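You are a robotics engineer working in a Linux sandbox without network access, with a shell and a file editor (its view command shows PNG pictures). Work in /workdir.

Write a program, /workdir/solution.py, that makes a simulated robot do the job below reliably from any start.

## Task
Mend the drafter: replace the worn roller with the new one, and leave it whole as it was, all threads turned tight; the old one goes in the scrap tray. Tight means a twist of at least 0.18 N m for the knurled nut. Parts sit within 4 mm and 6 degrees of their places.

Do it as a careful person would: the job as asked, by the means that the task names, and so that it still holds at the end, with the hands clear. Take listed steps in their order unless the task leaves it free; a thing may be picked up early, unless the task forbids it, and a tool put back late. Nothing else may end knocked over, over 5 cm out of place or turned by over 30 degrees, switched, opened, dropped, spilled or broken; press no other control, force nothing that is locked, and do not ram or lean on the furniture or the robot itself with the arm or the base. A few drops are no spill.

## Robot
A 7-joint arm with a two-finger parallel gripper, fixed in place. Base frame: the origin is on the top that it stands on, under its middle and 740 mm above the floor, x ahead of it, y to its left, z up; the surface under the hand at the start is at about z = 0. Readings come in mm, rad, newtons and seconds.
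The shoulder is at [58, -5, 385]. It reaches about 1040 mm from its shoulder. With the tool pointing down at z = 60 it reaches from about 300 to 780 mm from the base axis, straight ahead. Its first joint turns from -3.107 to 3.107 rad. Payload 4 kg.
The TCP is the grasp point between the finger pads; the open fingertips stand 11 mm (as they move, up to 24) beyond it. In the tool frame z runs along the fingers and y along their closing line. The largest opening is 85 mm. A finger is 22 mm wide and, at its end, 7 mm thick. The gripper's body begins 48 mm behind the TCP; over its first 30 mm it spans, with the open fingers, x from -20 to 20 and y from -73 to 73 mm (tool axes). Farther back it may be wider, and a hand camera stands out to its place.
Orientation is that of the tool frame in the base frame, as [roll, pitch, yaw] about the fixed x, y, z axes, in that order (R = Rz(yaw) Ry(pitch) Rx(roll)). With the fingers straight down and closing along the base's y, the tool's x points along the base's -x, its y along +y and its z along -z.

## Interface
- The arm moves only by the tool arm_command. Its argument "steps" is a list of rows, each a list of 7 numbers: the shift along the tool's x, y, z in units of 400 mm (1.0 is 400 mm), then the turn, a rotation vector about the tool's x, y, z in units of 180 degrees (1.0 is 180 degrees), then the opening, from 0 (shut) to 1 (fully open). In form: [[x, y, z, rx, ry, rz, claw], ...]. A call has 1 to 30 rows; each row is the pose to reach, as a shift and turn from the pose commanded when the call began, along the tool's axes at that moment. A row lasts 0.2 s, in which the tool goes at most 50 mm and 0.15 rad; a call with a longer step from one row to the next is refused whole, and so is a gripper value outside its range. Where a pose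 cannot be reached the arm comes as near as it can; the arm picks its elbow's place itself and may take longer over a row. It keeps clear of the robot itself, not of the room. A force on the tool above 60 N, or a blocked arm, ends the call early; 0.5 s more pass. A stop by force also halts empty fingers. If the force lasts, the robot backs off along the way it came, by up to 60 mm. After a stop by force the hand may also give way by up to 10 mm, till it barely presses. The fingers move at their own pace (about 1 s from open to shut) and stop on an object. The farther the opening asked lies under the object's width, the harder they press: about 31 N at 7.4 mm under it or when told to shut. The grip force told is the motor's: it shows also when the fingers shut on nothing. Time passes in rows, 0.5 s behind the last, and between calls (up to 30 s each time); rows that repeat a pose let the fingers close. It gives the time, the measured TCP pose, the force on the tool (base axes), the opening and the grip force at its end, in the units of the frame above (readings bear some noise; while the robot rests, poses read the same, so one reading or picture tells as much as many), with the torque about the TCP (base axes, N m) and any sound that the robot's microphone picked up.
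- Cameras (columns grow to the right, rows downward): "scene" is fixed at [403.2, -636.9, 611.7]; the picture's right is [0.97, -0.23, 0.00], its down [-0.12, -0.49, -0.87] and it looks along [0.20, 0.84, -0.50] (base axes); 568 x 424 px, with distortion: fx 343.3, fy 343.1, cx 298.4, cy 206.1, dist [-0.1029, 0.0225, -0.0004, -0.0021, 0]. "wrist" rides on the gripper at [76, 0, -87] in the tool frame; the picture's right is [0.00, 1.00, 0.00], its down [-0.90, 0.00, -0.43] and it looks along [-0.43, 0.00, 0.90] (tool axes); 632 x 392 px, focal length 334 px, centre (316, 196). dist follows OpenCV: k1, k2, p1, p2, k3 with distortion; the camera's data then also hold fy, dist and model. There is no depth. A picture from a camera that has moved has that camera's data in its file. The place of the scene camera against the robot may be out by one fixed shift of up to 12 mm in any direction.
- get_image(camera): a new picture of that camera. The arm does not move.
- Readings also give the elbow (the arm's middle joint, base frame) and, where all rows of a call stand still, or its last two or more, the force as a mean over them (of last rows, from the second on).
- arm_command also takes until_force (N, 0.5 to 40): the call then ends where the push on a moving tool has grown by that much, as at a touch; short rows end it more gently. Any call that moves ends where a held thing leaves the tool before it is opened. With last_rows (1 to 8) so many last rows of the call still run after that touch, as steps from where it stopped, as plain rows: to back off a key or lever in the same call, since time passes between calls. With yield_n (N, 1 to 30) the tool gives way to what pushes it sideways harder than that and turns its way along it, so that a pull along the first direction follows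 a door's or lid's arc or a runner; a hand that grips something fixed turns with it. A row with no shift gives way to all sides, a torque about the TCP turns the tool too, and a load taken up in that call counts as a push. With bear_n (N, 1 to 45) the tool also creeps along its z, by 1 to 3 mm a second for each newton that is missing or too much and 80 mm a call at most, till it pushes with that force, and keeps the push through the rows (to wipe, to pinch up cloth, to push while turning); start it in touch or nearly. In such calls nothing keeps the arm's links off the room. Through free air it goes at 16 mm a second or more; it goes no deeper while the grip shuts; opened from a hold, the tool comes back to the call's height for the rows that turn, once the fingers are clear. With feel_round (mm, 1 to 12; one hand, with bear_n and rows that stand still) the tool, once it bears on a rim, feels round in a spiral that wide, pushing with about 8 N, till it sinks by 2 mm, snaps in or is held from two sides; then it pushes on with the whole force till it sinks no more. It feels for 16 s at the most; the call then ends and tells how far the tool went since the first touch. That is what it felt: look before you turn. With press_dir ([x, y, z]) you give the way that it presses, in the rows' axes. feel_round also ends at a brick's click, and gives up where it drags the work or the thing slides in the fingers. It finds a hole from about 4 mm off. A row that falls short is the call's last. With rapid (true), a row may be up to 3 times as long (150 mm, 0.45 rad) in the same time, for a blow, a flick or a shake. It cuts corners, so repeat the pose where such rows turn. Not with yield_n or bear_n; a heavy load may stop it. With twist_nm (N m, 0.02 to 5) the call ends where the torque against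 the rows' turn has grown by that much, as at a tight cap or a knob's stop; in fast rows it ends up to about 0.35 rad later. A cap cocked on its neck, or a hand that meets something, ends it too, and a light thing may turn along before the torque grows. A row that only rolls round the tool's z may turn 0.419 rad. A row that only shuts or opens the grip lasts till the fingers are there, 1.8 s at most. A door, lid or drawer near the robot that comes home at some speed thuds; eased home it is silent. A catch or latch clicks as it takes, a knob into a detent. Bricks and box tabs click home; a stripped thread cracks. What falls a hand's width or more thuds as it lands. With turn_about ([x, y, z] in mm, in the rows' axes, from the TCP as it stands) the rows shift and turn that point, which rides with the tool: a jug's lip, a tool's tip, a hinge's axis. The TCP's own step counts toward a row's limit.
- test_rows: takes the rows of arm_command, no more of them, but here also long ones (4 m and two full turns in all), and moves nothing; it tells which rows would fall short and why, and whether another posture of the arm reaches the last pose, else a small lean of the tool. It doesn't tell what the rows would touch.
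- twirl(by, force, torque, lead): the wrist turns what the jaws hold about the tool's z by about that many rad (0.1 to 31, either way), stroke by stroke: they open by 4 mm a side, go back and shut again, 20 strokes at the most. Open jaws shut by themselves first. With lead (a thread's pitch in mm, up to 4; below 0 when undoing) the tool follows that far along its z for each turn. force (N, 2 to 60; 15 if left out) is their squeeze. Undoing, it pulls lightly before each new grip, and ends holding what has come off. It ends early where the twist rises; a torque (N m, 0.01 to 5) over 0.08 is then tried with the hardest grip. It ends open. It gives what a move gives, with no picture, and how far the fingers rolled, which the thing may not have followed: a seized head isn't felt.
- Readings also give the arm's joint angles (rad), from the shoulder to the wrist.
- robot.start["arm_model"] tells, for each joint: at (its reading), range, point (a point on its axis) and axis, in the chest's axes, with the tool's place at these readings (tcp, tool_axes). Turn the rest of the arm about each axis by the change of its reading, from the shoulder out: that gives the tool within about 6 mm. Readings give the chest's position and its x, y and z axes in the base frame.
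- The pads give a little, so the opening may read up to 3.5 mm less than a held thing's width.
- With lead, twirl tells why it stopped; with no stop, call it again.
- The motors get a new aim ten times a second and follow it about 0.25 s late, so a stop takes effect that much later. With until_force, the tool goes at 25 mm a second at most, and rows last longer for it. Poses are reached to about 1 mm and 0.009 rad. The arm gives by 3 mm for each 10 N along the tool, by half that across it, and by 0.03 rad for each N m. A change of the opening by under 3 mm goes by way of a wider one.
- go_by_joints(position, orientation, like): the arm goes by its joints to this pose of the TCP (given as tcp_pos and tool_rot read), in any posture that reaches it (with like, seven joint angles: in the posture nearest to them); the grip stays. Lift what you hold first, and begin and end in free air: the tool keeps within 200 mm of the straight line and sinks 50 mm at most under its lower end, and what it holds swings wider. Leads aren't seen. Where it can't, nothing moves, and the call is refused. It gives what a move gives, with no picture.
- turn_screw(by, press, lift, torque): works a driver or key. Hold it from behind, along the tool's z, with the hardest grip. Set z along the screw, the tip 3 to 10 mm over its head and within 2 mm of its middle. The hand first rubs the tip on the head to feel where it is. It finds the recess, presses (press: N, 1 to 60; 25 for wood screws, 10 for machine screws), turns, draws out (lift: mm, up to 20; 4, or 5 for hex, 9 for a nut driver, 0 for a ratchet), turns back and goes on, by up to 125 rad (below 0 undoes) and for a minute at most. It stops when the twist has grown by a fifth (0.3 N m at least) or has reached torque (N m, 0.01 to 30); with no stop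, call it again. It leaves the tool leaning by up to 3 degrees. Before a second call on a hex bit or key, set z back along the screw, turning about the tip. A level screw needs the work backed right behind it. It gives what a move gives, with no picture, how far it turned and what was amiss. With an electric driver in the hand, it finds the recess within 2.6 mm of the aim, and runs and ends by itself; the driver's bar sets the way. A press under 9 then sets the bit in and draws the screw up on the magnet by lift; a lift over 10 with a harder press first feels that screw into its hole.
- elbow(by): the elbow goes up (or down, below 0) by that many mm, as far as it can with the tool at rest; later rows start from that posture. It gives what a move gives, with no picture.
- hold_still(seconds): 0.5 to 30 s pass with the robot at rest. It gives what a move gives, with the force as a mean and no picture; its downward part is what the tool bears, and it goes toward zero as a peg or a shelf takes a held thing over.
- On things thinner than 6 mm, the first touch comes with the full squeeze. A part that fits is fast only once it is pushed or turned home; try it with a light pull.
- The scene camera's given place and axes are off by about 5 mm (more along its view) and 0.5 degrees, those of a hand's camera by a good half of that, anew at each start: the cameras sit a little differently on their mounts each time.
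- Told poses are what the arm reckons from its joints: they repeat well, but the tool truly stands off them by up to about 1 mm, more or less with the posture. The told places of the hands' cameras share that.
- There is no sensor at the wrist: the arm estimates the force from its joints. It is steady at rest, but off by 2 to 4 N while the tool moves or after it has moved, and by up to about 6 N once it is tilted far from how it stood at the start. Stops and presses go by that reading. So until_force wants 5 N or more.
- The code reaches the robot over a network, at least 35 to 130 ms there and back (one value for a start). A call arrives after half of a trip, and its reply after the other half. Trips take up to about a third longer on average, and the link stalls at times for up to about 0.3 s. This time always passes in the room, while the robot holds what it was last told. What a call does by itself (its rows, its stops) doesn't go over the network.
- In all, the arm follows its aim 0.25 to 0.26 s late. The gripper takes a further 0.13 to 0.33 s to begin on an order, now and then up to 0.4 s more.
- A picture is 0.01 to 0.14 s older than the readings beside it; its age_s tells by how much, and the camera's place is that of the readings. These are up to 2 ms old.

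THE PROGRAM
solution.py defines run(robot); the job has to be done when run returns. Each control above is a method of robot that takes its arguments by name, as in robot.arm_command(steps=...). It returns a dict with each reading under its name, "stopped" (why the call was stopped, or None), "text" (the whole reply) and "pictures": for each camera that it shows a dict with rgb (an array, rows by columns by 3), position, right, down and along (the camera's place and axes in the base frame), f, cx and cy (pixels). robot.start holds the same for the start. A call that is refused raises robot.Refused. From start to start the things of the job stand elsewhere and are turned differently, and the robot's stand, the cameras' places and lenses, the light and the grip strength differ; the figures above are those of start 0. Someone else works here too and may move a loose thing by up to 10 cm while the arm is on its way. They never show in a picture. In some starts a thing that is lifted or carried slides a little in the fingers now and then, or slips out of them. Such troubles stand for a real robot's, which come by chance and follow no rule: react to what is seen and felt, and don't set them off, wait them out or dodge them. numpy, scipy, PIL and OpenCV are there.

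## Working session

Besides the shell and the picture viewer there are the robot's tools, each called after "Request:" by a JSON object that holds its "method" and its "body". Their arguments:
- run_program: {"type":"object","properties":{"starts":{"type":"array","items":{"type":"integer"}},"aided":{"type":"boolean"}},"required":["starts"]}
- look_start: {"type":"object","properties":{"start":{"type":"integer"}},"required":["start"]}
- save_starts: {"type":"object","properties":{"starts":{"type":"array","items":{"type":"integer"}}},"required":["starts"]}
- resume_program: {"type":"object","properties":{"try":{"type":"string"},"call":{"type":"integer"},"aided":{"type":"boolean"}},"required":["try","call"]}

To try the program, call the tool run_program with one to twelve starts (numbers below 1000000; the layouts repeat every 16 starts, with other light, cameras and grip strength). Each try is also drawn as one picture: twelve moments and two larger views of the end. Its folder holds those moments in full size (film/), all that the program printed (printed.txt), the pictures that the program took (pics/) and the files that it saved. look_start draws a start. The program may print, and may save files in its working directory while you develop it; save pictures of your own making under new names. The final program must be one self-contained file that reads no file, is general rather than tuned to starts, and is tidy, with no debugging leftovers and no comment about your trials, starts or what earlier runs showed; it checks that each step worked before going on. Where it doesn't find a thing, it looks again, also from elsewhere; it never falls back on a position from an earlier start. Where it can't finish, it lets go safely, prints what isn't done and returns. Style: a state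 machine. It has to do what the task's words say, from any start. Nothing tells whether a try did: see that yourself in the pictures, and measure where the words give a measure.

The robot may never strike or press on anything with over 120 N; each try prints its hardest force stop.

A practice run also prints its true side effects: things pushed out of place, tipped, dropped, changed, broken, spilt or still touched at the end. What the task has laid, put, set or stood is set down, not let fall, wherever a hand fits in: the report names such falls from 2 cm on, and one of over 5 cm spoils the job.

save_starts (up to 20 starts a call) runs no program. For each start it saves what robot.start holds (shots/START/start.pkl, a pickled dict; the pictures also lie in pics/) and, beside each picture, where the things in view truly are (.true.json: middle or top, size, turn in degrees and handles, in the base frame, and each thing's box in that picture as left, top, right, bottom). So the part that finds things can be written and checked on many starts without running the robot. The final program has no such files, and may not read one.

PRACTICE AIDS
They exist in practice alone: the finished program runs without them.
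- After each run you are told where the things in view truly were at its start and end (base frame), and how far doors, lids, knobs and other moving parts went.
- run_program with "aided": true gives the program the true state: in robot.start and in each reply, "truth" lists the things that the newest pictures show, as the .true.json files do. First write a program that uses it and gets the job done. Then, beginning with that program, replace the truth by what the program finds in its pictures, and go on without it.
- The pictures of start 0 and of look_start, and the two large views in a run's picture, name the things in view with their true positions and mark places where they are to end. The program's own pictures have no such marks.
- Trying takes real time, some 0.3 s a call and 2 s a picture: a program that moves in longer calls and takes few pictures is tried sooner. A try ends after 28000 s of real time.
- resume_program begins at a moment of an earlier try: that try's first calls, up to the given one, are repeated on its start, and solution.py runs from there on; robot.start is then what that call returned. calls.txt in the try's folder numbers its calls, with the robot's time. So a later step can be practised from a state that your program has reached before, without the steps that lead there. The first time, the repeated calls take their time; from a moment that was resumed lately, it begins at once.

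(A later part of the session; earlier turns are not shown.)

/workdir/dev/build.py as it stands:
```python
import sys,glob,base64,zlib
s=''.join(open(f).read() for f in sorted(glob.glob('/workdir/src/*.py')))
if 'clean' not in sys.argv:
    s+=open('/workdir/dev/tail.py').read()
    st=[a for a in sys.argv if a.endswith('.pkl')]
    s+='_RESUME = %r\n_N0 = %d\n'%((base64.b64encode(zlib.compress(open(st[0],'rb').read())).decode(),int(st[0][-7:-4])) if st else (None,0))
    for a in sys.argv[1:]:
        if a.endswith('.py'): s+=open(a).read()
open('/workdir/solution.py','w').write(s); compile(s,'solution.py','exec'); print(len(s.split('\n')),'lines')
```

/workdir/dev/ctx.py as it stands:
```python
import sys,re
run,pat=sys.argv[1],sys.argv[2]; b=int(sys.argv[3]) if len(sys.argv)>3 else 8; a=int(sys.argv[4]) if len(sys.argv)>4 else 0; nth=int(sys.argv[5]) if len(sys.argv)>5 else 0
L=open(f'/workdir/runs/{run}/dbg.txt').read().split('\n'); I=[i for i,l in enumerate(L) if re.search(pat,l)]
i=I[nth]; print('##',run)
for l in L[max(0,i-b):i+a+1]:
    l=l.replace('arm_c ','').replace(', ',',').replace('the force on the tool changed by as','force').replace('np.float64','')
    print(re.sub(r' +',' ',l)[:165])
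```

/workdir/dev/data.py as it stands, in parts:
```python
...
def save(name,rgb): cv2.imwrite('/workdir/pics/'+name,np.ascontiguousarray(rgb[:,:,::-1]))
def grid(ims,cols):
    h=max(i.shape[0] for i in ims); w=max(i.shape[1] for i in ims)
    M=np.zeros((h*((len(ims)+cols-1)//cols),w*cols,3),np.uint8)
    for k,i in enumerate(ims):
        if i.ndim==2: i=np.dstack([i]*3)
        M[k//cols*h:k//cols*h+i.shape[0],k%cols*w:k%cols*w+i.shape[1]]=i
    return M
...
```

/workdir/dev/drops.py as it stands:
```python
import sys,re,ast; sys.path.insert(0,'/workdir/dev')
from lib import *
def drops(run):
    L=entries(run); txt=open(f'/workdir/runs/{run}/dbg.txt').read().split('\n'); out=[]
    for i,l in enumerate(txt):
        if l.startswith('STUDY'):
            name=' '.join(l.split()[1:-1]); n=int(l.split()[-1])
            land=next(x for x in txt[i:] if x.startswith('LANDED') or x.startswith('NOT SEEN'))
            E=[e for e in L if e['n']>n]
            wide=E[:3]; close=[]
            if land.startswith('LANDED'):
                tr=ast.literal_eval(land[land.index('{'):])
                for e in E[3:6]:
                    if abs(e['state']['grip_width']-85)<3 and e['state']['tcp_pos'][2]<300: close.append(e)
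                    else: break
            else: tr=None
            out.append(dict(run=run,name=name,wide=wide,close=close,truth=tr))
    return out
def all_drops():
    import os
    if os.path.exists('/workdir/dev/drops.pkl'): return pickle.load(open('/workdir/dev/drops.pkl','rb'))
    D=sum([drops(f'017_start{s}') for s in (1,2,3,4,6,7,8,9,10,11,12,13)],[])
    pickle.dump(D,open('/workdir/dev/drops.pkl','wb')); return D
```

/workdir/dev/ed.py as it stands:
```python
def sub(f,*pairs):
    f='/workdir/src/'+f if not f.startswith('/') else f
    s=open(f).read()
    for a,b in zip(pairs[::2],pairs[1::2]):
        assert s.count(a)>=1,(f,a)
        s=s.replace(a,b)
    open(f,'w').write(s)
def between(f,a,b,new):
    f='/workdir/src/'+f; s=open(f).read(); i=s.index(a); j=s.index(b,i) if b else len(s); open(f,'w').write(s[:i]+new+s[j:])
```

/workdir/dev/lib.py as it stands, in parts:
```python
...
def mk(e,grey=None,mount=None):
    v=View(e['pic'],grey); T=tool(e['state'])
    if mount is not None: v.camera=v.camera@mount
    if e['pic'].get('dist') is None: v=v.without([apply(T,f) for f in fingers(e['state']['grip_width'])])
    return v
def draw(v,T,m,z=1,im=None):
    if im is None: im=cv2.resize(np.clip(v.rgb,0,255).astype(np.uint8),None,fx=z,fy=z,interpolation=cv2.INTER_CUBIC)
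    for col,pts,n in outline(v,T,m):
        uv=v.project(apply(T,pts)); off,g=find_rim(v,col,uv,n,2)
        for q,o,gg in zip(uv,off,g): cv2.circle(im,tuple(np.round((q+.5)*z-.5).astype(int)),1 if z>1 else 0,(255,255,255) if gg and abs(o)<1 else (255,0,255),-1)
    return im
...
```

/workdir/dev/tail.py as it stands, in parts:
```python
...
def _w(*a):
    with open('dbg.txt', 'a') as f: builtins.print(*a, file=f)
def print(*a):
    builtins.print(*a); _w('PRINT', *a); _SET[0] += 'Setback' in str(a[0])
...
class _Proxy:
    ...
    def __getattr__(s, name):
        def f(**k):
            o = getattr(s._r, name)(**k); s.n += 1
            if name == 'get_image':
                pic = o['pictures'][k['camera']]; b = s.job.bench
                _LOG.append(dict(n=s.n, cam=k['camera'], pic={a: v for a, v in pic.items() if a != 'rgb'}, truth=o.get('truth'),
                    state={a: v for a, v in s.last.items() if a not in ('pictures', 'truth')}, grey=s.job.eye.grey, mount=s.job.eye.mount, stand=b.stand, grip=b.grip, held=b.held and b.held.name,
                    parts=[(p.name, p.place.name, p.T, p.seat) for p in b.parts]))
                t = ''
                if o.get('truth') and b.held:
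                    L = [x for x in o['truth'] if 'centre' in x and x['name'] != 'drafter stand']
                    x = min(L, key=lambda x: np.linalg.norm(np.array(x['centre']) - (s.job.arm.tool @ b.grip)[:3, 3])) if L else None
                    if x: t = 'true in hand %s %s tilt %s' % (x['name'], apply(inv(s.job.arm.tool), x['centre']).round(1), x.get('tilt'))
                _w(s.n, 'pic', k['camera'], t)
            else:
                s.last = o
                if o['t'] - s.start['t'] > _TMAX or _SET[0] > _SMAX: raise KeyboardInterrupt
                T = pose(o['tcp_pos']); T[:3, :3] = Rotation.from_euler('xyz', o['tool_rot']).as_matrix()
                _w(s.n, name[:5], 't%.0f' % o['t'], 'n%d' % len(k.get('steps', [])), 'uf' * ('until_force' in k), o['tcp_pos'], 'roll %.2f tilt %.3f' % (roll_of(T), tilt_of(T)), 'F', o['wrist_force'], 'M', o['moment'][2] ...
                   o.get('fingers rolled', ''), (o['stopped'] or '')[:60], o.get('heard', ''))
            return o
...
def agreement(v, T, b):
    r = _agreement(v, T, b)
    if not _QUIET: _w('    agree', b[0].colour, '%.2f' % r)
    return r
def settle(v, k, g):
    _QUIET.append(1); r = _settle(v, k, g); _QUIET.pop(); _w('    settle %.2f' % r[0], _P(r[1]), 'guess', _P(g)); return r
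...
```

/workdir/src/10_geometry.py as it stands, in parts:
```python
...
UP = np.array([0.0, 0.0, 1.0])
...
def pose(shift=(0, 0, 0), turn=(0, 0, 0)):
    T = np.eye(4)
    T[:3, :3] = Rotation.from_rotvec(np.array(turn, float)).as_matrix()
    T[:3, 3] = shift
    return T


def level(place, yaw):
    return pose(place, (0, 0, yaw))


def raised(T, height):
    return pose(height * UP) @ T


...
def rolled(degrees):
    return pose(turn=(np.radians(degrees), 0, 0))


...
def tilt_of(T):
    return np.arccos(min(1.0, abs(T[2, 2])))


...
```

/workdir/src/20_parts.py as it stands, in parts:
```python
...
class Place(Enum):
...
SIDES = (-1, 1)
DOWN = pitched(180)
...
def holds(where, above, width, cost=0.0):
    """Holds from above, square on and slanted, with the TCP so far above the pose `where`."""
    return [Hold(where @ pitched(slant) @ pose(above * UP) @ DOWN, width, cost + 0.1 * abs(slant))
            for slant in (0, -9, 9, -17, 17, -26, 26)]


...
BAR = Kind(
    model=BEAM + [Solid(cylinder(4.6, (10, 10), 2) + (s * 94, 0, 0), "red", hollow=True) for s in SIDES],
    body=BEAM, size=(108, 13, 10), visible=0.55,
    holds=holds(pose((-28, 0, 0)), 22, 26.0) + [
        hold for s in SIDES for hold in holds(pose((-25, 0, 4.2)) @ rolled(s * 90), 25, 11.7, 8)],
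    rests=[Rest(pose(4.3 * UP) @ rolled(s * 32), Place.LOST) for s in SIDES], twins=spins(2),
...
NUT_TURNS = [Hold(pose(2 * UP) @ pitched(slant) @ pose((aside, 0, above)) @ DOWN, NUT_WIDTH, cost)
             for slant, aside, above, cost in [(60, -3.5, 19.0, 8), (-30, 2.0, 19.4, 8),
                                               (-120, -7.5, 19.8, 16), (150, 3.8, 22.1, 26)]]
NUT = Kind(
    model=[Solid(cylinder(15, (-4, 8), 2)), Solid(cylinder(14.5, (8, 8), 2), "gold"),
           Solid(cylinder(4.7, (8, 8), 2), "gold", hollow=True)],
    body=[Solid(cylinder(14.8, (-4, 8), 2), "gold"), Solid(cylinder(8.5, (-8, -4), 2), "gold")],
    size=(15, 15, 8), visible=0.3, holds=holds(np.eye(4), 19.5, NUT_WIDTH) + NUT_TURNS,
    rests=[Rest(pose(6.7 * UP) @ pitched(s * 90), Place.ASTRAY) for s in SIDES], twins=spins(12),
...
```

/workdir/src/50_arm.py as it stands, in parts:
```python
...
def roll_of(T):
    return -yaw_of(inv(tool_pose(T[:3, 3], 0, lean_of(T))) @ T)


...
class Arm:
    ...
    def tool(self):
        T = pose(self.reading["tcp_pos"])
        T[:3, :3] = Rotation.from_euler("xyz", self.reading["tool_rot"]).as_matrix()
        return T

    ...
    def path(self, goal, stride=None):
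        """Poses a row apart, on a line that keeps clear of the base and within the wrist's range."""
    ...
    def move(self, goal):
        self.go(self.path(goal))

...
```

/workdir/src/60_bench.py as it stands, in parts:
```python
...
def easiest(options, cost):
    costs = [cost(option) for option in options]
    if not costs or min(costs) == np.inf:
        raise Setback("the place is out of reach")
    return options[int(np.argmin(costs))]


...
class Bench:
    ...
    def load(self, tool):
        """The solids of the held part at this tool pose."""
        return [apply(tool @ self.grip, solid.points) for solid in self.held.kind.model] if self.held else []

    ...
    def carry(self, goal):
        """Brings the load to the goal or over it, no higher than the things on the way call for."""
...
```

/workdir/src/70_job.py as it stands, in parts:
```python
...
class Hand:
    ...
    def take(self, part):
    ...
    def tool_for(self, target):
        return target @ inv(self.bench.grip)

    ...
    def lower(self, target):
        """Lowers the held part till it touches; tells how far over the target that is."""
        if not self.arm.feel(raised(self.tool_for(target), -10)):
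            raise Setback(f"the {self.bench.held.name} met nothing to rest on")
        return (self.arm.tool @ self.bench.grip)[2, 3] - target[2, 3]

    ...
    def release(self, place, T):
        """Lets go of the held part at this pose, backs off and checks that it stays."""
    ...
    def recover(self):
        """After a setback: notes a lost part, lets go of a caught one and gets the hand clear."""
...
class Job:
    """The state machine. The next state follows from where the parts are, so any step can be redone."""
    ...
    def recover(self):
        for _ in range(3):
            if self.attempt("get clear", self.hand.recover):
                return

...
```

```bash
cd /workdir && python3 - <<'E'
import sys; sys.path.insert(0,'/workdir/dev')
from drops import *
ims=[]
for d in all_drops():
    t=d['truth']
    if d['name']=='weighting arm' and d['run'] in('017_start1','017_start11'):
        V=[mk(e,e['grey'],e['mount']) for e in d['close']]
        for k in range(5):
            s,T=settle(V,BAR,level(np.array(t['centre'])+(8,-6,0),np.radians(t['yaw'])+.1)); print(d['run'],'%.2f'%s,T[:3,3]-t['centre'])
        print('true score',np.mean([agreement(v,level(t['centre'],np.radians(t['yaw'])),BAR.body) for v in V]))
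        for v in V: ims.append(cv2.resize(draw(v,T,BAR.model),None,fx=.75,fy=.75,interpolation=cv2.INTER_AREA))
save('b.png',grid(ims,3))
E
```

```text
017_start1 0.72 [ 0.3  -3.5  -0.47]
017_start1 0.71 [ 0.36 -2.38 -0.52]
017_start1 0.70 [-18.75   7.6   -1.01]
017_start1 0.71 [ 0.35 -2.38 -0.54]
017_start1 0.71 [ 0.41 -2.26 -0.61]
true score 0.5865749888836543
017_start11 0.86 [-9.96 15.35 -1.42]
017_start11 0.86 [-9.98 15.37 -1.44]
017_start11 0.86 [-10.    15.39  -1.45]
017_start11 0.86 [-9.99 15.37 -1.44]
017_start11 0.86 [-9.99 15.37 -1.45]
true score 0.8351708914504034
```

View /workdir/pics/b.png

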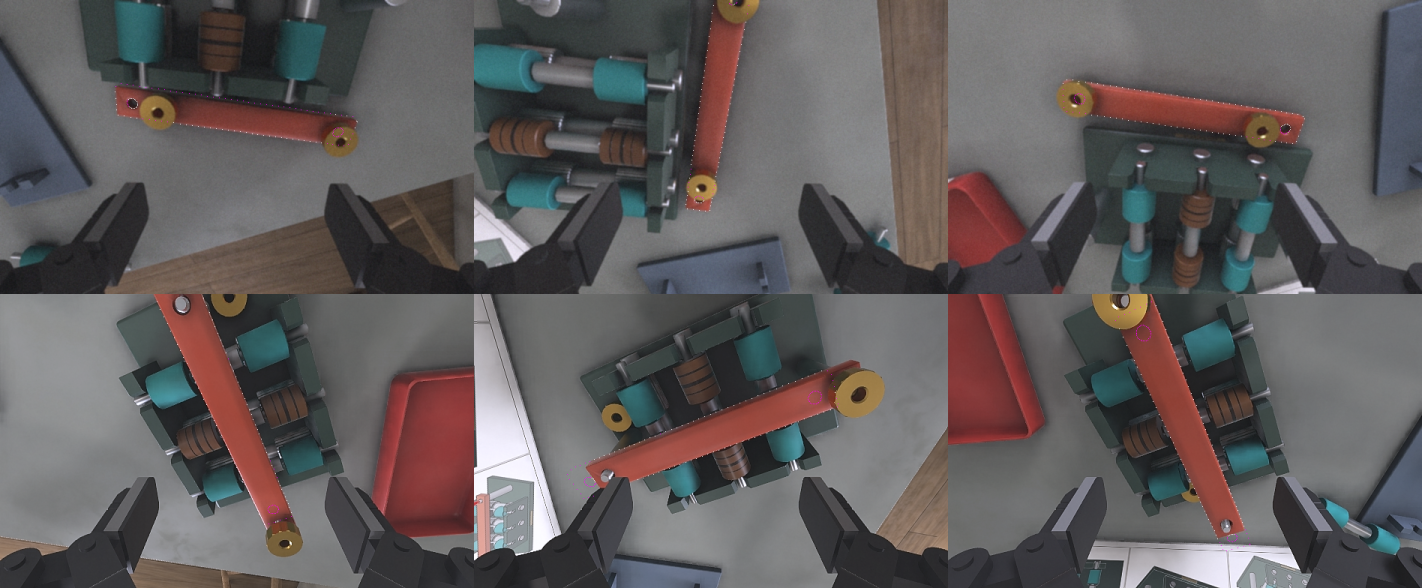

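```bash
cd /workdir && cat > dev/x_flip.py <<'E'

_old_park = Job.park; _done = set()
def _turn(job, part, holds_, rests, drop=0):
    hand, bench, arm = job.hand, job.bench, job.arm
    kind = part.kind; part.kind = kind._replace(holds=holds_); part.place = Place.ASTRAY
    try: hand.take(part)
    finally: part.kind = kind
    target = easiest([part.spot @ tw @ r for r in rests for tw in kind.twins], hand.effort)
    bench.carry(hand.tool_for(target)); hand.lower(target)
    if drop: arm.move(raised(arm.tool, drop))
    hand.release(Place.ASTRAY, target)
def _park(self, part):
    _old_park(self, part)
    if part.place is Place.PARKED and part.name in ('near nut', 'weighting arm') and part.name not in _done:
        _done.add(part.name); _w('INJECT', part.name)
        try:
            if part.kind is NUT:
                _turn(self, part, NUT_TURNS[:2], [r.T for r in NUT.rests])
                _turn(self, part, NUT_TURNS[2:3], [DOWN])
            else:
                _turn(self, part, BAR.holds[:1], [pose(4.6 * UP) @ rolled(s * 58) for s in SIDES], 7)
        except Setback as e:
            print('injection:', e); self.recover()
        if not self.bench.held: part.place = Place.LOST
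        _w('INJECTED'); self.tries.clear()
Job.park = _park
E
sed -i "s/t = 'true in hand %s %s tilt %s' % (x\['name'\]/t = 'true in hand %s %s tilt %s' % (x['name']/" dev/tail.py
python3 - <<'E'
import sys; sys.path.insert(0,'/workdir/dev')
from ed import *
sub('/workdir/dev/tail.py',"                _w(s.n, 'pic', k['camera'], t)","""                if o.get('truth') and not b.held:
                    t = ' '.join('%s%s t%s' % (x['name'][-3:], [int(c) for c in x['centre']], x['tilt']) for x in o['truth'] if x['name'] in ('knurled nut', 'weighting arm') and x['centre'][2] < 70 and np.linalg.norm(np.array(x['centre'][:2]) - s.job.arm.tool[:2, 3]) < 60)
                _w(s.n, 'pic', k['camera'], t)""")
E
python3 dev/build.py dev/x_flip.py
```

```text
1713 lines
```

Request:
{"method": "run_program", "body": {"starts": [28,58,59,8,56,1,2,3,5,6], "aided": true}}

```text
start 28: the program ran to its end; ended at 266 s after 148 calls; force stops 0; side effects: none; picture: runs/019_start28/film.png
truly, at the start (base frame, mm): drafter stand middle [550.0, 111.0, 49.0], turned -4.0 degrees; roller middle [500.0, 114.0, 62.0], turned -4.0 degrees; roller middle [310.0, 49.0, 23.0], turned 99.0 degrees; roller middle [599.0, 107.0, 62.0], turned -4.0 degrees; weighting arm middle [550.0, 111.0, 80.0], turned -4.0 degrees; knurled nut middle [456.0, 117.0, 98.0], turned -4.0 degrees; knurled nut middle [643.0, 104.0, 98.0], turned -4.0 degrees; worn roller middle [550.0, 111.0, 62.0], turned -4.0 degrees; draft scrap top [822.0, 124.0, 4.0], turned -2.0 degrees; spare roller board middle [307.0, 133.0, 17.0], turned -16.0 degrees
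truly, at the end (base frame, mm): drafter stand middle [550.0, 111.0, 49.0], turned -4.0 degrees; roller middle [500.0, 114.0, 62.0], turned -4.0 degrees; roller middle [310.0, 49.0, 23.0], turned 99.0 degrees; roller middle [599.0, 107.0, 62.0], turned -4.0 degrees; weighting arm middle [550.0, 111.0, 80.0], turned -4.0 degrees; knurled nut middle [387.0, -15.0, 15.0], turned 150.0 degrees; knurled nut middle [643.0, 104.0, 98.0], turned -4.0 degrees; worn roller middle [550.0, 111.0, 62.0], turned -4.0 degrees; draft scrap top [822.0, 124.0, 4.0], turned -2.0 degrees; spare roller board middle [307.0, 133.0, 17.0], turned -16.0 degrees
solution.py:1633: UserWarning: Gimbal lock detected. Setting third angle to zero since it is not possible to uniquely determine all angles.
  r = old(self, *a, **k); after(self, r, *a); return r
injection: something is in the way of the fingers at the near nut
Setback (find the near nut): a move ended early: out of reach
Setback (find the near nut): a move ended early: out of reach
Setback (find the near nut): a move ended early: out of reach
Setback (find the near nut): a move ended early: out of reach
Setback (find the near nut): a move ended early: out of reach
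Setback (find the near nut): a move ended early: out of reach
Setback (find the near nut): a move ended early: out of reach
Setback (find the near nut): a move ended early: out of reach
Setback (find the near nut): a move ended early: out of reach
Not done: could not find the near nut, nor do the steps after it.
The roller is in its place on the stand.
The worn roller is in its place on the stand.
The roller is in its place on the stand.
The weighting arm is in its place on the stand.
The near nut is out of sight.
The far nut is in its place on the stand.
The new roller is lying ready on the bench.

start 58: the program ran to its end; ended at 303 s after 153 calls; force stops 0; side effects: none; picture: runs/019_start58/film.png
truly, at the start (base frame, mm): drafter stand middle [74.0, -568.0, 49.0], turned -72.0 degrees; roller middle [58.0, -521.0, 62.0], turned -72.0 degrees; roller middle [123.0, -271.0, 23.0], turned -179.0 degrees; roller middle [90.0, -616.0, 62.0], turned -72.0 degrees; weighting arm middle [74.0, -568.0, 80.0], turned -72.0 degrees; knurled nut middle [45.0, -479.0, 98.0], turned -72.0 degrees; knurled nut middle [104.0, -657.0, 98.0], turned -72.0 degrees; worn roller middle [74.0, -568.0, 62.0], turned -72.0 degrees; draft scrap top [172.0, -820.0, 4.0], turned -61.0 degrees; drafter leaflet middle [429.0, -576.0, 133.0], turned -87.0 degrees; spare roller board middle [165.0, -292.0, 17.0], turned -87.0 degrees
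truly, at the end (base frame, mm): drafter stand middle [74.0, -568.0, 49.0], turned -72.0 degrees; roller middle [58.0, -521.0, 62.0], turned -72.0 degrees; roller middle [123.0, -271.0, 23.0], turned -179.0 degrees; roller middle [90.0, -616.0, 62.0], turned -72.0 degrees; weighting arm middle [74.0, -568.0, 80.0], turned -72.0 degrees; knurled nut middle [34.0, -394.0, 8.0], turned 105.0 degrees; knurled nut middle [104.0, -657.0, 98.0], turned -72.0 degrees; worn roller middle [74.0, -568.0, 62.0], turned -72.0 degrees; draft scrap top [172.0, -820.0, 4.0], turned -61.0 degrees; spare roller board middle [165.0, -292.0, 17.0], turned -87.0 degrees
solution.py:1633: UserWarning: Gimbal lock detected. Setting third angle to zero since it is not possible to uniquely determine all angles.
  r = old(self, *a, **k); after(self, r, *a); return r
Setback (find the near nut): a move ended early: out of reach
Setback (find the near nut): a move ended early: out of reach
Setback (find the near nut): a move ended early: out of reach
Setback (find the near nut): a move ended early: out of reach
Setback (find the near nut): a move ended early: out of reach
Setback (find the near nut): a move ended early: out of reach
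Setback (find the near nut): a move ended early: out of reach
Setback (find the near nut): a move ended early: out of reach
Setback (find the near nut): a move ended early: out of reach
Not done: could not find the near nut, nor do the steps after it.
The roller is in its place on the stand.
The worn roller is in its place on the stand.
The roller is in its place on the stand.
The weighting arm is in its place on the stand.
The near nut is out of sight.
The far nut is in its place on the stand.
The new roller is lying ready on the bench.

start 59: the program ran to its end; ended at 392 s after 221 calls; force stops 0; side effects: none; picture: runs/019_start59/film.png
truly, at the start (base frame, mm): drafter stand middle [546.0, 109.0, 49.0], turned -55.0 degrees; roller middle [517.0, 150.0, 62.0], turned -55.0 degrees; roller middle [304.0, 213.0, 20.0], turned 76.0 degrees; roller middle [574.0, 68.0, 62.0], turned -55.0 degrees; weighting arm middle [546.0, 109.0, 80.0], turned -55.0 degrees; knurled nut middle [492.0, 186.0, 98.0], turned -55.0 degrees; knurled nut middle [599.0, 32.0, 98.0], turned -55.0 degrees; worn roller middle [546.0, 109.0, 62.0], turned -55.0 degrees; draft scrap top [776.0, 95.0, 4.0], turned 18.0 degrees; drafter leaflet middle [492.0, 404.0, 133.0], turned 10.0 degrees; spare roller board middle [240.0, 133.0, 17.0], turned 2.0 degrees
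truly, at the end (base frame, mm): drafter stand middle [545.0, 109.0, 49.0], turned -55.0 degrees; roller middle [517.0, 150.0, 62.0], turned -55.0 degrees; roller middle [304.0, 213.0, 20.0], turned 76.0 degrees; roller middle [574.0, 68.0, 62.0], turned -55.0 degrees; weighting arm middle [545.0, 109.0, 80.0], turned -55.0 degrees; knurled nut middle [619.0, 278.0, 15.0], turned -63.0 degrees; knurled nut middle [599.0, 32.0, 98.0], turned -55.0 degrees; worn roller middle [545.0, 109.0, 62.0], turned -55.0 degrees; draft scrap top [776.0, 95.0, 4.0], turned 18.0 degrees; drafter leaflet middle [492.0, 404.0, 133.0], turned 10.0 degrees; scrap tray middle [776.0, 95.0, 16.0], turned 18.0 degrees
injection: the near nut is not where it should be
The near nut is lying or held awkwardly.
Setback (set aside the near nut): something is in the way of the fingers at the near nut
Setback (set aside the near nut): something is in the way of the fingers at the near nut
Setback (set aside the near nut): something is in the way of the fingers at the near nut
Setback (set aside the near nut): something is in the way of the fingers at the near nut
Setback (set aside the near nut): something is in the way of the fingers at the near nut
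Setback (set aside the near nut): something is in the way of the fingers at the near nut
Setback (set aside the near nut): something is in the way of the fingers at the near nut
Setback (set aside the near nut): something is in the way of the fingers at the near nut
Not done: could not set aside the near nut, nor do the steps after it.
The roller is in its place on the stand.
The worn roller is in its place on the stand.
The roller is in its place on the stand.
The weighting arm is in its place on the stand.
The near nut is lying or held awkwardly.
The far nut is in its place on the stand.
The new roller is lying ready on the bench.

start 8: the program ran to its end; ended at 501 s after 256 calls; force stops 0; side effects: none; picture: runs/019_start8/film.png
truly, at the start (base frame, mm): drafter stand middle [315.0, 399.0, 49.0], turned 34.0 degrees; roller middle [273.0, 371.0, 62.0], turned 34.0 degrees; roller middle [108.0, 434.0, 18.0], turned 140.0 degrees; roller middle [356.0, 427.0, 62.0], turned 34.0 degrees; weighting arm middle [315.0, 399.0, 80.0], turned 34.0 degrees; knurled nut middle [237.0, 346.0, 98.0], turned 34.0 degrees; knurled nut middle [393.0, 451.0, 98.0], turned 34.0 degrees; worn roller middle [315.0, 399.0, 62.0], turned 34.0 degrees; draft scrap top [486.0, 631.0, 4.0], turned -134.0 degrees; spare roller board middle [88.0, 326.0, 17.0], turned 56.0 degrees; drafter leaflet middle [93.0, 724.0, 133.0], turned 54.0 degrees
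truly, at the end (base frame, mm): drafter stand middle [315.0, 399.0, 49.0], turned 34.0 degrees; roller middle [273.0, 371.0, 62.0], turned 34.0 degrees; roller middle [108.0, 434.0, 19.0], turned 140.0 degrees; roller middle [356.0, 427.0, 62.0], turned 34.0 degrees; weighting arm middle [315.0, 399.0, 80.0], turned 34.0 degrees; knurled nut middle [263.0, 212.0, 8.0], turned 75.0 degrees; knurled nut middle [393.0, 451.0, 104.0], turned 134.0 degrees; worn roller middle [315.0, 399.0, 62.0], turned 34.0 degrees; draft scrap top [486.0, 631.0, 4.0], turned -134.0 degrees; scrap tray middle [486.0, 631.0, 16.0], turned -134.0 degrees
injection: the near nut is not where it should be
The near nut is lying or held awkwardly.
solution.py:1633: UserWarning: Gimbal lock detected. Setting third angle to zero since it is not possible to uniquely determine all angles.
  r = old(self, *a, **k); after(self, r, *a); return r
Setback (unscrew the far nut): the part slipped out of the fingers
Setback (find the far nut): a move ended early: out of reach
Setback (find the far nut): a move ended early: out of reach
Setback (find the far nut): a move ended early: out of reach
Setback (find the far nut): a move ended early: out of reach
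Setback (find the far nut): a move ended early: out of reach
Setback (find the far nut): a move ended early: out of reach
Setback (find the far nut): a move ended early: out of reach
Setback (find the far nut): a move ended early: out of reach
Setback (find the far nut): a move ended early: out of reach
DEV ABORT

start 56: the program ran to its end; ended at 1189 s after 690 calls; force stops 0; side effects: none; picture: runs/019_start56/film.png
truly, at the start (base frame, mm): drafter stand middle [315.0, 399.0, 49.0], turned 34.0 degrees; roller middle [273.0, 371.0, 62.0], turned 34.0 degrees; roller middle [108.0, 434.0, 18.0], turned 140.0 degrees; roller middle [356.0, 427.0, 62.0], turned 34.0 degrees; weighting arm middle [315.0, 399.0, 80.0], turned 34.0 degrees; knurled nut middle [237.0, 346.0, 98.0], turned 34.0 degrees; knurled nut middle [393.0, 451.0, 98.0], turned 34.0 degrees; worn roller middle [315.0, 399.0, 62.0], turned 34.0 degrees; draft scrap top [486.0, 631.0, 4.0], turned -134.0 degrees; spare roller board middle [88.0, 326.0, 17.0], turned 56.0 degrees; drafter leaflet middle [93.0, 724.0, 133.0], turned 54.0 degrees
truly, at the end (base frame, mm): drafter stand middle [315.0, 399.0, 49.0], turned 34.0 degrees; roller middle [274.0, 371.0, 62.0], turned 34.0 degrees; roller middle [315.0, 399.0, 62.0], turned -146.0 degrees; roller middle [357.0, 427.0, 62.0], turned 34.0 degrees; weighting arm middle [315.0, 399.0, 80.0], turned 34.0 degrees; knurled nut middle [237.0, 346.0, 98.0], turned 150.0 degrees; knurled nut middle [393.0, 451.0, 98.0], turned -53.0 degrees; worn roller middle [477.0, 621.0, 18.0], turned 46.0 degrees; draft scrap top [487.0, 632.0, 4.0], turned -134.0 degrees; spare roller board middle [88.0, 326.0, 17.0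], turned 56.0 degrees
injection: the near nut is not where it should be
Setback (find the near nut): a move ended early: out of reach
The near nut is lying or held awkwardly.
Setback (set aside the near nut): something is in the way of the fingers at the near nut
Setback (set aside the near nut): a move ended early: out of reach
solution.py:1633: UserWarning: Gimbal lock detected. Setting third angle to zero since it is not possible to uniquely determine all angles.
  r = old(self, *a, **k); after(self, r, *a); return r
Setback (set aside the far nut): a move ended early: stopped in row 8: the held thing left the tool; the commanded pose is now the measured one
The far nut is lying or held awkwardly.
injection: the weighting arm is not where it should be
The weighting arm is lying or held awkwardly.
The near nut bore a twist of 0.27 N m.
The far nut bore a twist of 0.36 N m.
Done: the new roller is in, both nuts are tight and the worn roller is in the tray.

start 1: the program ran to its end; ended at 1139 s after 643 calls; force stops 0; side effects: none; picture: runs/019_start1/film.png
truly, at the start (base frame, mm): drafter stand middle [464.0, -47.0, 49.0], turned -27.0 degrees; roller middle [420.0, -24.0, 62.0], turned -27.0 degrees; roller middle [171.0, -248.0, 14.0], turned -119.0 degrees; roller middle [509.0, -70.0, 62.0], turned -27.0 degrees; weighting arm middle [464.0, -47.0, 80.0], turned -27.0 degrees; knurled nut middle [381.0, -4.0, 98.0], turned -27.0 degrees; knurled nut middle [548.0, -91.0, 98.0], turned -27.0 degrees; worn roller middle [464.0, -47.0, 62.0], turned -27.0 degrees; draft scrap top [731.0, -68.0, 4.0], turned -5.0 degrees; drafter leaflet middle [475.0, 243.0, 133.0], turned 5.0 degrees
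truly, at the end (base frame, mm): drafter stand middle [464.0, -47.0, 49.0], turned -27.0 degrees; roller middle [420.0, -24.0, 62.0], turned -27.0 degrees; roller middle [465.0, -47.0, 62.0], turned -27.0 degrees; roller middle [509.0, -70.0, 62.0], turned -27.0 degrees; weighting arm middle [465.0, -47.0, 80.0], turned -27.0 degrees; knurled nut middle [381.0, -4.0, 98.0], turned 87.0 degrees; knurled nut middle [548.0, -91.0, 98.0], turned -171.0 degrees; worn roller middle [747.0, -74.0, 18.0], turned -6.0 degrees; draft scrap top [731.0, -68.0, 4.0], turned -5.0 degrees; drafter leaflet middle [475.0, 243.0, 133.0], turned 5.0 degrees; spare roller board middle [212.0, -67.0, 17.0], turned -6.0 degrees
injection: the near nut is not where it should be
The near nut is lying or held awkwardly.
Setback (set aside the near nut): the bench is not clear there
solution.py:1633: UserWarning: Gimbal lock detected. Setting third angle to zero since it is not possible to uniquely determine all angles.
  r = old(self, *a, **k); after(self, r, *a); return r
injection: the weighting arm is not where it should be
The weighting arm is lying or held awkwardly.
The near nut bore a twist of 0.48 N m.
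The far nut bore a twist of 0.47 N m.
Done: the new roller is in, both nuts are tight and the worn roller is in the tray.

start 2: the program ran to its end; ended at 618 s after 314 calls; force stops 0; side effects: none; picture: runs/019_start2/film.png
truly, at the start (base frame, mm): drafter stand middle [348.0, 465.0, 49.0], turned -18.0 degrees; roller middle [300.0, 481.0, 62.0], turned -18.0 degrees; roller middle [129.0, 428.0, 14.0], turned -144.0 degrees; roller middle [395.0, 450.0, 62.0], turned -18.0 degrees; weighting arm middle [348.0, 465.0, 80.0], turned -18.0 degrees; knurled nut middle [258.0, 494.0, 98.0], turned -18.0 degrees; knurled nut middle [437.0, 437.0, 98.0], turned -18.0 degrees; worn roller middle [348.0, 465.0, 62.0], turned -18.0 degrees; draft scrap top [446.0, 692.0, 4.0], turned 47.0 degrees; spare roller board middle [86.0, 322.0, 17.0], turned 38.0 degrees; drafter leaflet middle [87.0, 738.0, 133.0], turned 31.0 degrees
truly, at the end (base frame, mm): drafter stand middle [348.0, 465.0, 49.0], turned -18.0 degrees; roller middle [300.0, 481.0, 62.0], turned -18.0 degrees; roller middle [129.0, 428.0, 14.0], turned -144.0 degrees; roller middle [395.0, 450.0, 62.0], turned -18.0 degrees; weighting arm middle [287.0, 277.0, 10.0], turned 30.0 degrees; knurled nut middle [147.0, 541.0, 8.0], turned -165.0 degrees; knurled nut middle [282.0, 339.0, 8.0], turned 55.0 degrees; worn roller middle [348.0, 465.0, 62.0], turned -18.0 degrees; draft scrap top [446.0, 692.0, 4.0], turned 47.0 degrees; spare roller board middle [86.0, 322.0, 17.0], turned 38.0 degrees
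solution.py:1633: UserWarning: Gimbal lock detected. Setting third angle to zero since it is not possible to uniquely determine all angles.
  r = old(self, *a, **k); after(self, r, *a); return r
injection: something is in the way of the fingers at the near nut
Setback (find the near nut): a move ended early: out of reach
The near nut is lying or held awkwardly.
Setback (set aside the near nut): a move ended early: out of reach
Setback (set aside the near nut): a move ended early: out of reach
Setback (set aside the near nut): a move ended early: out of reach
Setback (set aside the near nut): a move ended early: out of reach
injection: the weighting arm is not where it should be
Setback (find the weighting arm): a move ended early: out of reach
Setback (find the weighting arm): a move ended early: out of reach
Setback (find the weighting arm): a move ended early: out of reach
Setback (find the weighting arm): a move ended early: out of reach
Setback (find the weighting arm): a move ended early: out of reach
DEV ABORT

start 3: the program ran to its end; ended at 643 s after 342 calls; force stops 0; side effects: none; picture: runs/019_start3/film.png
truly, at the start (base frame, mm): drafter stand middle [492.0, 235.0, 49.0], turned 33.0 degrees; roller middle [450.0, 208.0, 62.0], turned 33.0 degrees; roller middle [359.0, 368.0, 14.0], turned 44.0 degrees; roller middle [534.0, 262.0, 62.0], turned 33.0 degrees; weighting arm middle [492.0, 235.0, 80.0], turned 33.0 degrees; knurled nut middle [413.0, 184.0, 98.0], turned 33.0 degrees; knurled nut middle [571.0, 286.0, 98.0], turned 33.0 degrees; worn roller middle [492.0, 235.0, 62.0], turned 33.0 degrees; draft scrap top [544.0, 515.0, 4.0], turned 61.0 degrees; drafter leaflet middle [165.0, 489.0, 133.0], turned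 50.0 degrees; spare roller board middle [183.0, 117.0, 17.0], turned 59.0 degrees
truly, at the end (base frame, mm): drafter stand middle [492.0, 235.0, 49.0], turned 33.0 degrees; roller middle [450.0, 208.0, 62.0], turned 33.0 degrees; roller middle [359.0, 368.0, 14.0], turned 44.0 degrees; roller middle [534.0, 262.0, 62.0], turned 33.0 degrees; weighting arm middle [308.0, 144.0, 10.0], turned 117.0 degrees; knurled nut middle [246.0, 300.0, 8.0], turned 11.0 degrees; knurled nut middle [439.0, 396.0, 8.0], turned -155.0 degrees; worn roller middle [492.0, 235.0, 62.0], turned 33.0 degrees; draft scrap top [544.0, 515.0, 4.0], turned 61.0 degrees; spare roller board middle [183.0, 117.0, 17.0], turned 59.0 degrees; drafter leaflet middle [165.0, 489.0, 133.0], turned 50.0 degrees
injection: the near nut is not where it should be
The near nut is lying or held awkwardly.
Setback (set aside the near nut): something is in the way of the fingers at the near nut
Setback (set aside the near nut): something is in the way of the fingers at the near nut
Setback (set aside the near nut): something is in the way of the fingers at the near nut
Setback (set aside the near nut): the near nut is not where it should be
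The near nut is lying or held awkwardly.
injection: the weighting arm is not where it should be
Setback (find the weighting arm): a move ended early: out of reach
Setback (find the weighting arm): a move ended early: out of reach
Setback (find the weighting arm): a move ended early: out of reach
Setback (find the weighting arm): a move ended early: out of reach
Setback (find the weighting arm): a move ended early: out of reach
Setback (find the weighting arm): a move ended early: out of reach
DEV ABORT

start 5: the program ran to its end; ended at 423 s after 256 calls; force stops 0; side effects: none; picture: runs/019_start5/film.png
truly, at the start (base frame, mm): drafter stand middle [120.0, 553.0, 49.0], turned 60.0 degrees; roller middle [96.0, 509.0, 62.0], turned 60.0 degrees; roller middle [51.0, 309.0, 23.0], turned -117.0 degrees; roller middle [145.0, 596.0, 62.0], turned 60.0 degrees; weighting arm middle [120.0, 553.0, 80.0], turned 60.0 degrees; knurled nut middle [74.0, 471.0, 98.0], turned 60.0 degrees; knurled nut middle [167.0, 634.0, 98.0], turned 60.0 degrees; worn roller middle [120.0, 553.0, 62.0], turned 60.0 degrees; draft scrap top [68.0, 831.0, 4.0], turned 111.0 degrees; drafter leaflet middle [-245.0, 534.0, 133.0], turned 91.0 degrees; spare roller board middle [19.0, 328.0, 17.0], turned 103.0 degrees
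truly, at the end (base frame, mm): drafter stand middle [120.0, 553.0, 49.0], turned 60.0 degrees; roller middle [96.0, 509.0, 62.0], turned 60.0 degrees; roller middle [50.0, 308.0, 23.0], turned -117.0 degrees; roller middle [145.0, 596.0, 62.0], turned 60.0 degrees; weighting arm middle [120.0, 553.0, 80.0], turned 60.0 degrees; knurled nut middle [200.0, 403.0, 8.0], turned 44.0 degrees; knurled nut middle [167.0, 634.0, 98.0], turned 60.0 degrees; worn roller middle [120.0, 553.0, 62.0], turned 60.0 degrees; draft scrap top [68.0, 831.0, 4.0], turned 111.0 degrees; spare roller board middle [18.0, 327.0, 17.0], turned 103.0 degrees
solution.py:1633: UserWarning: Gimbal lock detected. Setting third angle to zero since it is not possible to uniquely determine all angles.
  r = old(self, *a, **k); after(self, r, *a); return r
Setback (find the near nut): a move ended early: out of reach
Setback (find the near nut): a move ended early: out of reach
Setback (find the near nut): a move ended early: out of reach
Setback (find the near nut): a move ended early: out of reach
Setback (find the near nut): a move ended early: out of reach
Setback (find the near nut): a move ended early: out of reach
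Setback (find the near nut): a move ended early: out of reach
Setback (find the near nut): a move ended early: out of reach
Setback (find the near nut): a move ended early: out of reach
Not done: could not find the near nut, nor do the steps after it.
The roller is in its place on the stand.
The worn roller is in its place on the stand.
The roller is in its place on the stand.
The weighting arm is in its place on the stand.
The near nut is out of sight.
The far nut is in its place on the stand.
The new roller is lying ready on the bench.

start 6: the program ran to its end; ended at 1149 s after 635 calls; force stops 0; side effects: none; picture: runs/019_start6/film.png
truly, at the start (base frame, mm): drafter stand middle [567.0, 143.0, 49.0], turned -20.0 degrees; roller middle [520.0, 160.0, 62.0], turned -20.0 degrees; roller middle [415.0, 54.0, 14.0], turned -15.0 degrees; roller middle [614.0, 126.0, 62.0], turned -20.0 degrees; weighting arm middle [567.0, 143.0, 80.0], turned -20.0 degrees; knurled nut middle [479.0, 175.0, 98.0], turned -20.0 degrees; knurled nut middle [656.0, 111.0, 98.0], turned -20.0 degrees; worn roller middle [567.0, 143.0, 62.0], turned -20.0 degrees; draft scrap top [804.0, 127.0, 4.0], turned -6.0 degrees; spare roller board middle [307.0, 152.0, 17.0], turned -19.0 degrees
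truly, at the end (base frame, mm): drafter stand middle [568.0, 143.0, 49.0], turned -20.0 degrees; roller middle [520.0, 160.0, 62.0], turned -20.0 degrees; roller middle [568.0, 143.0, 62.0], turned -20.0 degrees; roller middle [615.0, 126.0, 62.0], turned -20.0 degrees; weighting arm middle [568.0, 143.0, 80.0], turned -20.0 degrees; knurled nut middle [479.0, 175.0, 98.0], turned 169.0 degrees; knurled nut middle [656.0, 112.0, 98.0], turned 76.0 degrees; worn roller middle [794.0, 129.0, 18.0], turned -5.0 degrees; draft scrap top [804.0, 127.0, 4.0], turned -6.0 degrees; drafter leaflet middle [552.0, 409.0, 133.0], turned 2.0 degrees; spare roller board middle [307.0, 152.0, 17.0], turned -19.0 degrees
solution.py:1633: UserWarning: Gimbal lock detected. Setting third angle to zero since it is not possible to uniquely determine all angles.
  r = old(self, *a, **k); after(self, r, *a); return r
The near nut is lying or held awkwardly.
injection: the weighting arm is not where it should be
The weighting arm is lying or held awkwardly.
The near nut bore a twist of 0.48 N m.
The far nut bore a twist of 0.54 N m.
Done: the new roller is in, both nuts are tight and the worn roller is in the tray.
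```

```bash
cd /workdir && python3 dev/ctx.py 019_start8 'out of reach' 14 6 0 | cut -c1-130; python3 dev/ctx.py 019_start58 'out of reach' 12 8 0| cut -c1-130; python3 - <<'E'
import sys; sys.path.insert(0,'/workdir/dev')
from lib import *
for r in ('8','58'):
  L=load('019_start%s/'%r); print(r)
  for e in L[10:]: print(e['n'],np.round(e['state']['tcp_pos']),'tilt %.2f roll %.2f'%(tilt_of(tool(e['state'])),roll_of(tool(e['state']))),np.array(e['state']['joint angles']),np.round(e['state']['elbow'][2]))
E
```

```text
## 019_start8
227 t461 n9 [392.8,452.4,124.0] roll 0.75 tilt 0.005 F [-0.6,5.0,-9.4] M -0.08 w 29.3 37.8 
228 t464 n3 [392.8,452.5,123.9] roll 0.75 tilt 0.005 F [1.7,-0.2,-1.2] M -0.09 w 43.3 0.1 
229 t467 n8 [395.2,450.8,127.5] roll -1.63 tilt 0.001 F [-0.5,0.0,-0.8] M 0.07 w 43.3 0.1 
230 t468 n2 [394.2,450.3,122.5] roll -1.62 tilt 0.002 F [0.4,1.4,0.3] M 0.22 w 43.3 0.1 
231 t470 n3 [394.2,450.7,122.8] roll -1.62 tilt 0.002 F [-0.1,0.6,-0.1] M 0.24 w 30.0 37.5 
232 t473 n9 [394.1,450.9,126.2] roll 0.76 tilt 0.004 F [0.6,-0.1,-0.7] M 0.14 w 30.0 37.5 
233 t474 n3 [394.1,450.7,125.9] roll 0.76 tilt 0.006 F [0.4,0.1,-0.7] M 0.15 w 30.0 37.7 
234 t477 n6 uf [393.7,450.3,136.3] roll 0.76 tilt 0.006 F [0.5,-0.3,-0.5] M 0.03 w 0.0 30.4 stopped in row 6: the held thing left 
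PRINT Setback (unscrew the far nut): the part slipped out of the fingers
235 t478 n3 [393.8,450.3,136.4] roll 0.76 tilt 0.006 F [0.8,-0.3,-0.8] M 0.02 w 0.0 30.1 
236 t480 n3 [393.7,450.3,136.4] roll 0.76 tilt 0.006 F [0.5,0.1,-0.6] M 0.03 w 28.1 0.0 
237 t481 n2 [394.2,449.9,159.9] roll 0.76 tilt 0.006 F [0.3,0.2,0.1] M 0.13 w 28.1 0.1 
===== FIND far nut call 237
238 t482 n5 [394.9,448.7,180.5] roll 0.75 tilt 0.007 F [1.0,0.2,-0.2] M 0.13 w 85.1 0.1 
PRINT Setback (find the far nut): a move ended early: out of reach
239 t483 n3 [395.0,448.7,180.5] roll 0.75 tilt 0.007 F [1.1,0.0,0.0] M 0.12 w 85.1 0.1 
===== FIND far nut call 239
240 t484 n5 [393.4,447.8,230.4] roll 0.75 tilt 0.004 F [1.3,-0.4,-0.8] M 0.07 w 85.1 0.1 
PRINT Setback (find the far nut): a move ended early: out of reach
241 t485 n3 [393.6,447.7,230.4] roll 0.75 tilt 0.006 F [1.0,-0.4,-1.0] M 0.15 w 85.1 0.0 
===== FIND far nut call 241
## 019_start58
 sight near nut (32.8 -394.9 8.0 | -180.0 0.0 -150.0) lift 6.0
INJECTED
===== FIND near nut call 128
129 t274 n5 [46.1,-386.2,330.3] roll -1.01 tilt 1.051 F [-0.4,0.9,0.1] M -0.21 w 85.2 0.0 
130 t277 n10 [37.1,-335.8,390.0] roll -1.57 tilt 0.003 F [0.1,0.3,-0.6] M -0.18 w 85.2 0.0 
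131 pic wrist nut[34,-394,8] t180
132 t280 n12 [37.2,-334.9,389.6] roll 0.00 tilt 0.004 F [0.4,1.3,0.0] M -0.01 w 85.2 0.0 
133 pic wrist nut[34,-394,8] t180
134 t283 n12 [38.5,-333.2,389.5] roll 1.28 tilt 0.004 F [-0.8,0.6,2.1] M -0.03 w 85.2 0.0 
135 pic wrist 
 matches ['0.49@35,-396']
136 t285 n7 [39.6,-342.1,350.7] roll 1.31 tilt 0.003 F [-1.6,1.6,0.6] M -0.03 w 85.2 0.0 
PRINT Setback (find the near nut): a move ended early: out of reach
137 t286 n3 [39.6,-342.1,350.4] roll 1.31 tilt 0.003 F [-1.4,1.8,0.7] M -0.04 w 85.2 0.1 
===== FIND near nut call 137
138 t287 n3 [40.6,-341.6,351.4] roll 1.31 tilt 0.003 F [-1.7,2.7,-0.1] M -0.09 w 85.2 0.1 
PRINT Setback (find the near nut): a move ended early: out of reach
139 t288 n3 [40.6,-341.6,351.3] roll 1.31 tilt 0.003 F [-1.5,2.6,0.0] M -0.08 w 85.2 0.1 
===== FIND near nut call 139
140 t289 n3 [41.0,-340.1,352.2] roll 1.32 tilt 0.004 F [-1.3,2.7,-0.8] M -0.14 w 85.2 0.1 
PRINT Setback (find the near nut): a move ended early: out of reach
8
92 [261. 213. 159.] tilt 0.00 roll 1.28 [ 0.5   0.49 -0.4   2.32  0.48  0.4   0.79] 757.0
94 [269. 216. 160.] tilt 0.52 roll -0.29 [ 0.66  0.74 -0.07  1.84 -0.05  1.07 -0.17] 695.0
97 [269. 216.  64.] tilt 0.53 roll -0.28 [ 0.67  0.96 -0.05  1.83 -0.07  0.87 -0.13] 626.0
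108 [265. 238. 160.] tilt 0.91 roll -0.81 [ 2.19  0.97  0.65  2.52 -1.47 -0.36 -0.25] 618.0
112 [267. 218. 390.] tilt 0.00 roll -1.57 [-0.29  0.72 -1.89  1.88 -2.46 -1.54  0.66] 704.0
114 [267. 217. 390.] tilt 0.01 roll 0.00 [-0.14  0.94 -2.07  1.88 -2.33 -1.76  1.98] 636.0
116 [265. 217. 389.] tilt 0.01 roll 1.39 [ 0.07  1.18 -2.3   1.9  -2.24 -2.05  3.06] 548.0
118 [233. 211. 160.] tilt 0.00 roll 1.56 [ 0.13  1.62 -1.96  2.37 -1.82 -1.87  3.06] 372.0
120 [235. 211. 160.] tilt 0.00 roll 0.00 [ 0.05  1.4  -1.75  2.36 -1.82 -1.58  1.59] 461.0
122 [235. 211. 159.] tilt 0.00 roll -1.57 [ 0.02  1.23 -1.6   2.37 -1.83 -1.35  0.09] 532.0
124 [239. 206. 161.] tilt 0.53 roll -1.49 [-0.44  1.59 -1.72  2.23 -1.99 -1.3   0.73] 381.0
128 [240. 206.  61.] tilt 0.53 roll -1.49 [-0.47  1.79 -1.49  2.23 -1.72 -1.26  0.79] 299.0
140 [247. 221. 160.] tilt 1.05 roll -1.39 [ 1.14  1.19 -0.8   2.13 -1.97 -1.7  -0.33] 547.0
142 [274. 206. 160.] tilt 0.53 roll -1.29 [-0.44  1.39 -1.51  2.09 -2.17 -1.16  1.11] 466.0
145 [275. 204.  66.] tilt 0.52 roll -1.29 [-0.41  1.54 -1.31  2.08 -1.95 -1.06  1.12] 404.0
157 [250. 219. 160.] tilt 1.05 roll -1.38 [ 1.25  1.09 -0.61  2.13 -2.01 -1.52 -0.25] 583.0
159 [394. 451. 160.] tilt 0.00 roll -1.40 [ 0.45  1.11 -1.04  1.38 -2.17 -1.2   1.09] 578.0
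161 [393. 451. 153.] tilt 0.00 roll -1.40 [ 0.45  1.12 -1.03  1.38 -2.16 -1.19  1.09] 574.0
58
93 [  32. -393.  159.] tilt 0.00 roll 1.12 [-1.72  0.58 -0.1   2.01  0.12  0.55  1.01] 736.0
95 [  26. -395.  160.] tilt 0.53 roll -1.49 [-1.85  0.73  0.25  1.9  -0.79  0.97 -0.48] 697.0
98 [  26. -396.   64.] tilt 0.53 roll -1.49 [-1.9   0.95  0.18  1.89 -0.92  0.81 -0.3 ] 629.0
110 [  50. -384.  160.] tilt 1.05 roll -1.03 [-0.81  0.95  0.05  2.22 -1.77 -1.   -0.03] 629.0
112 [  20. -403.  161.] tilt 0.52 roll -0.96 [-2.48  1.17 -1.11  1.59 -2.57 -1.22  1.83] 556.0
115 [  21. -402.   64.] tilt 0.53 roll -0.95 [-2.45  1.32 -1.    1.59 -2.45 -1.08  1.84] 493.0
128 [  46. -386.  160.] tilt 1.05 roll -1.01 [-0.99  0.97 -0.18  2.21 -1.7  -1.19 -0.06] 624.0
131 [  37. -336.  390.] tilt 0.00 roll -1.57 [-2.25  0.14 -0.69  1.79 -3.04 -1.24  1.46] 802.0
133 [  37. -335.  390.] tilt 0.00 roll 0.00 [-2.55  0.22 -1.08  1.8  -2.94 -1.25  2.92] 797.0
135 [  38. -333.  390.] tilt 0.00 roll 1.28 [-2.37  1.19 -2.23  1.8  -2.17 -2.05  3.06] 548.0
```

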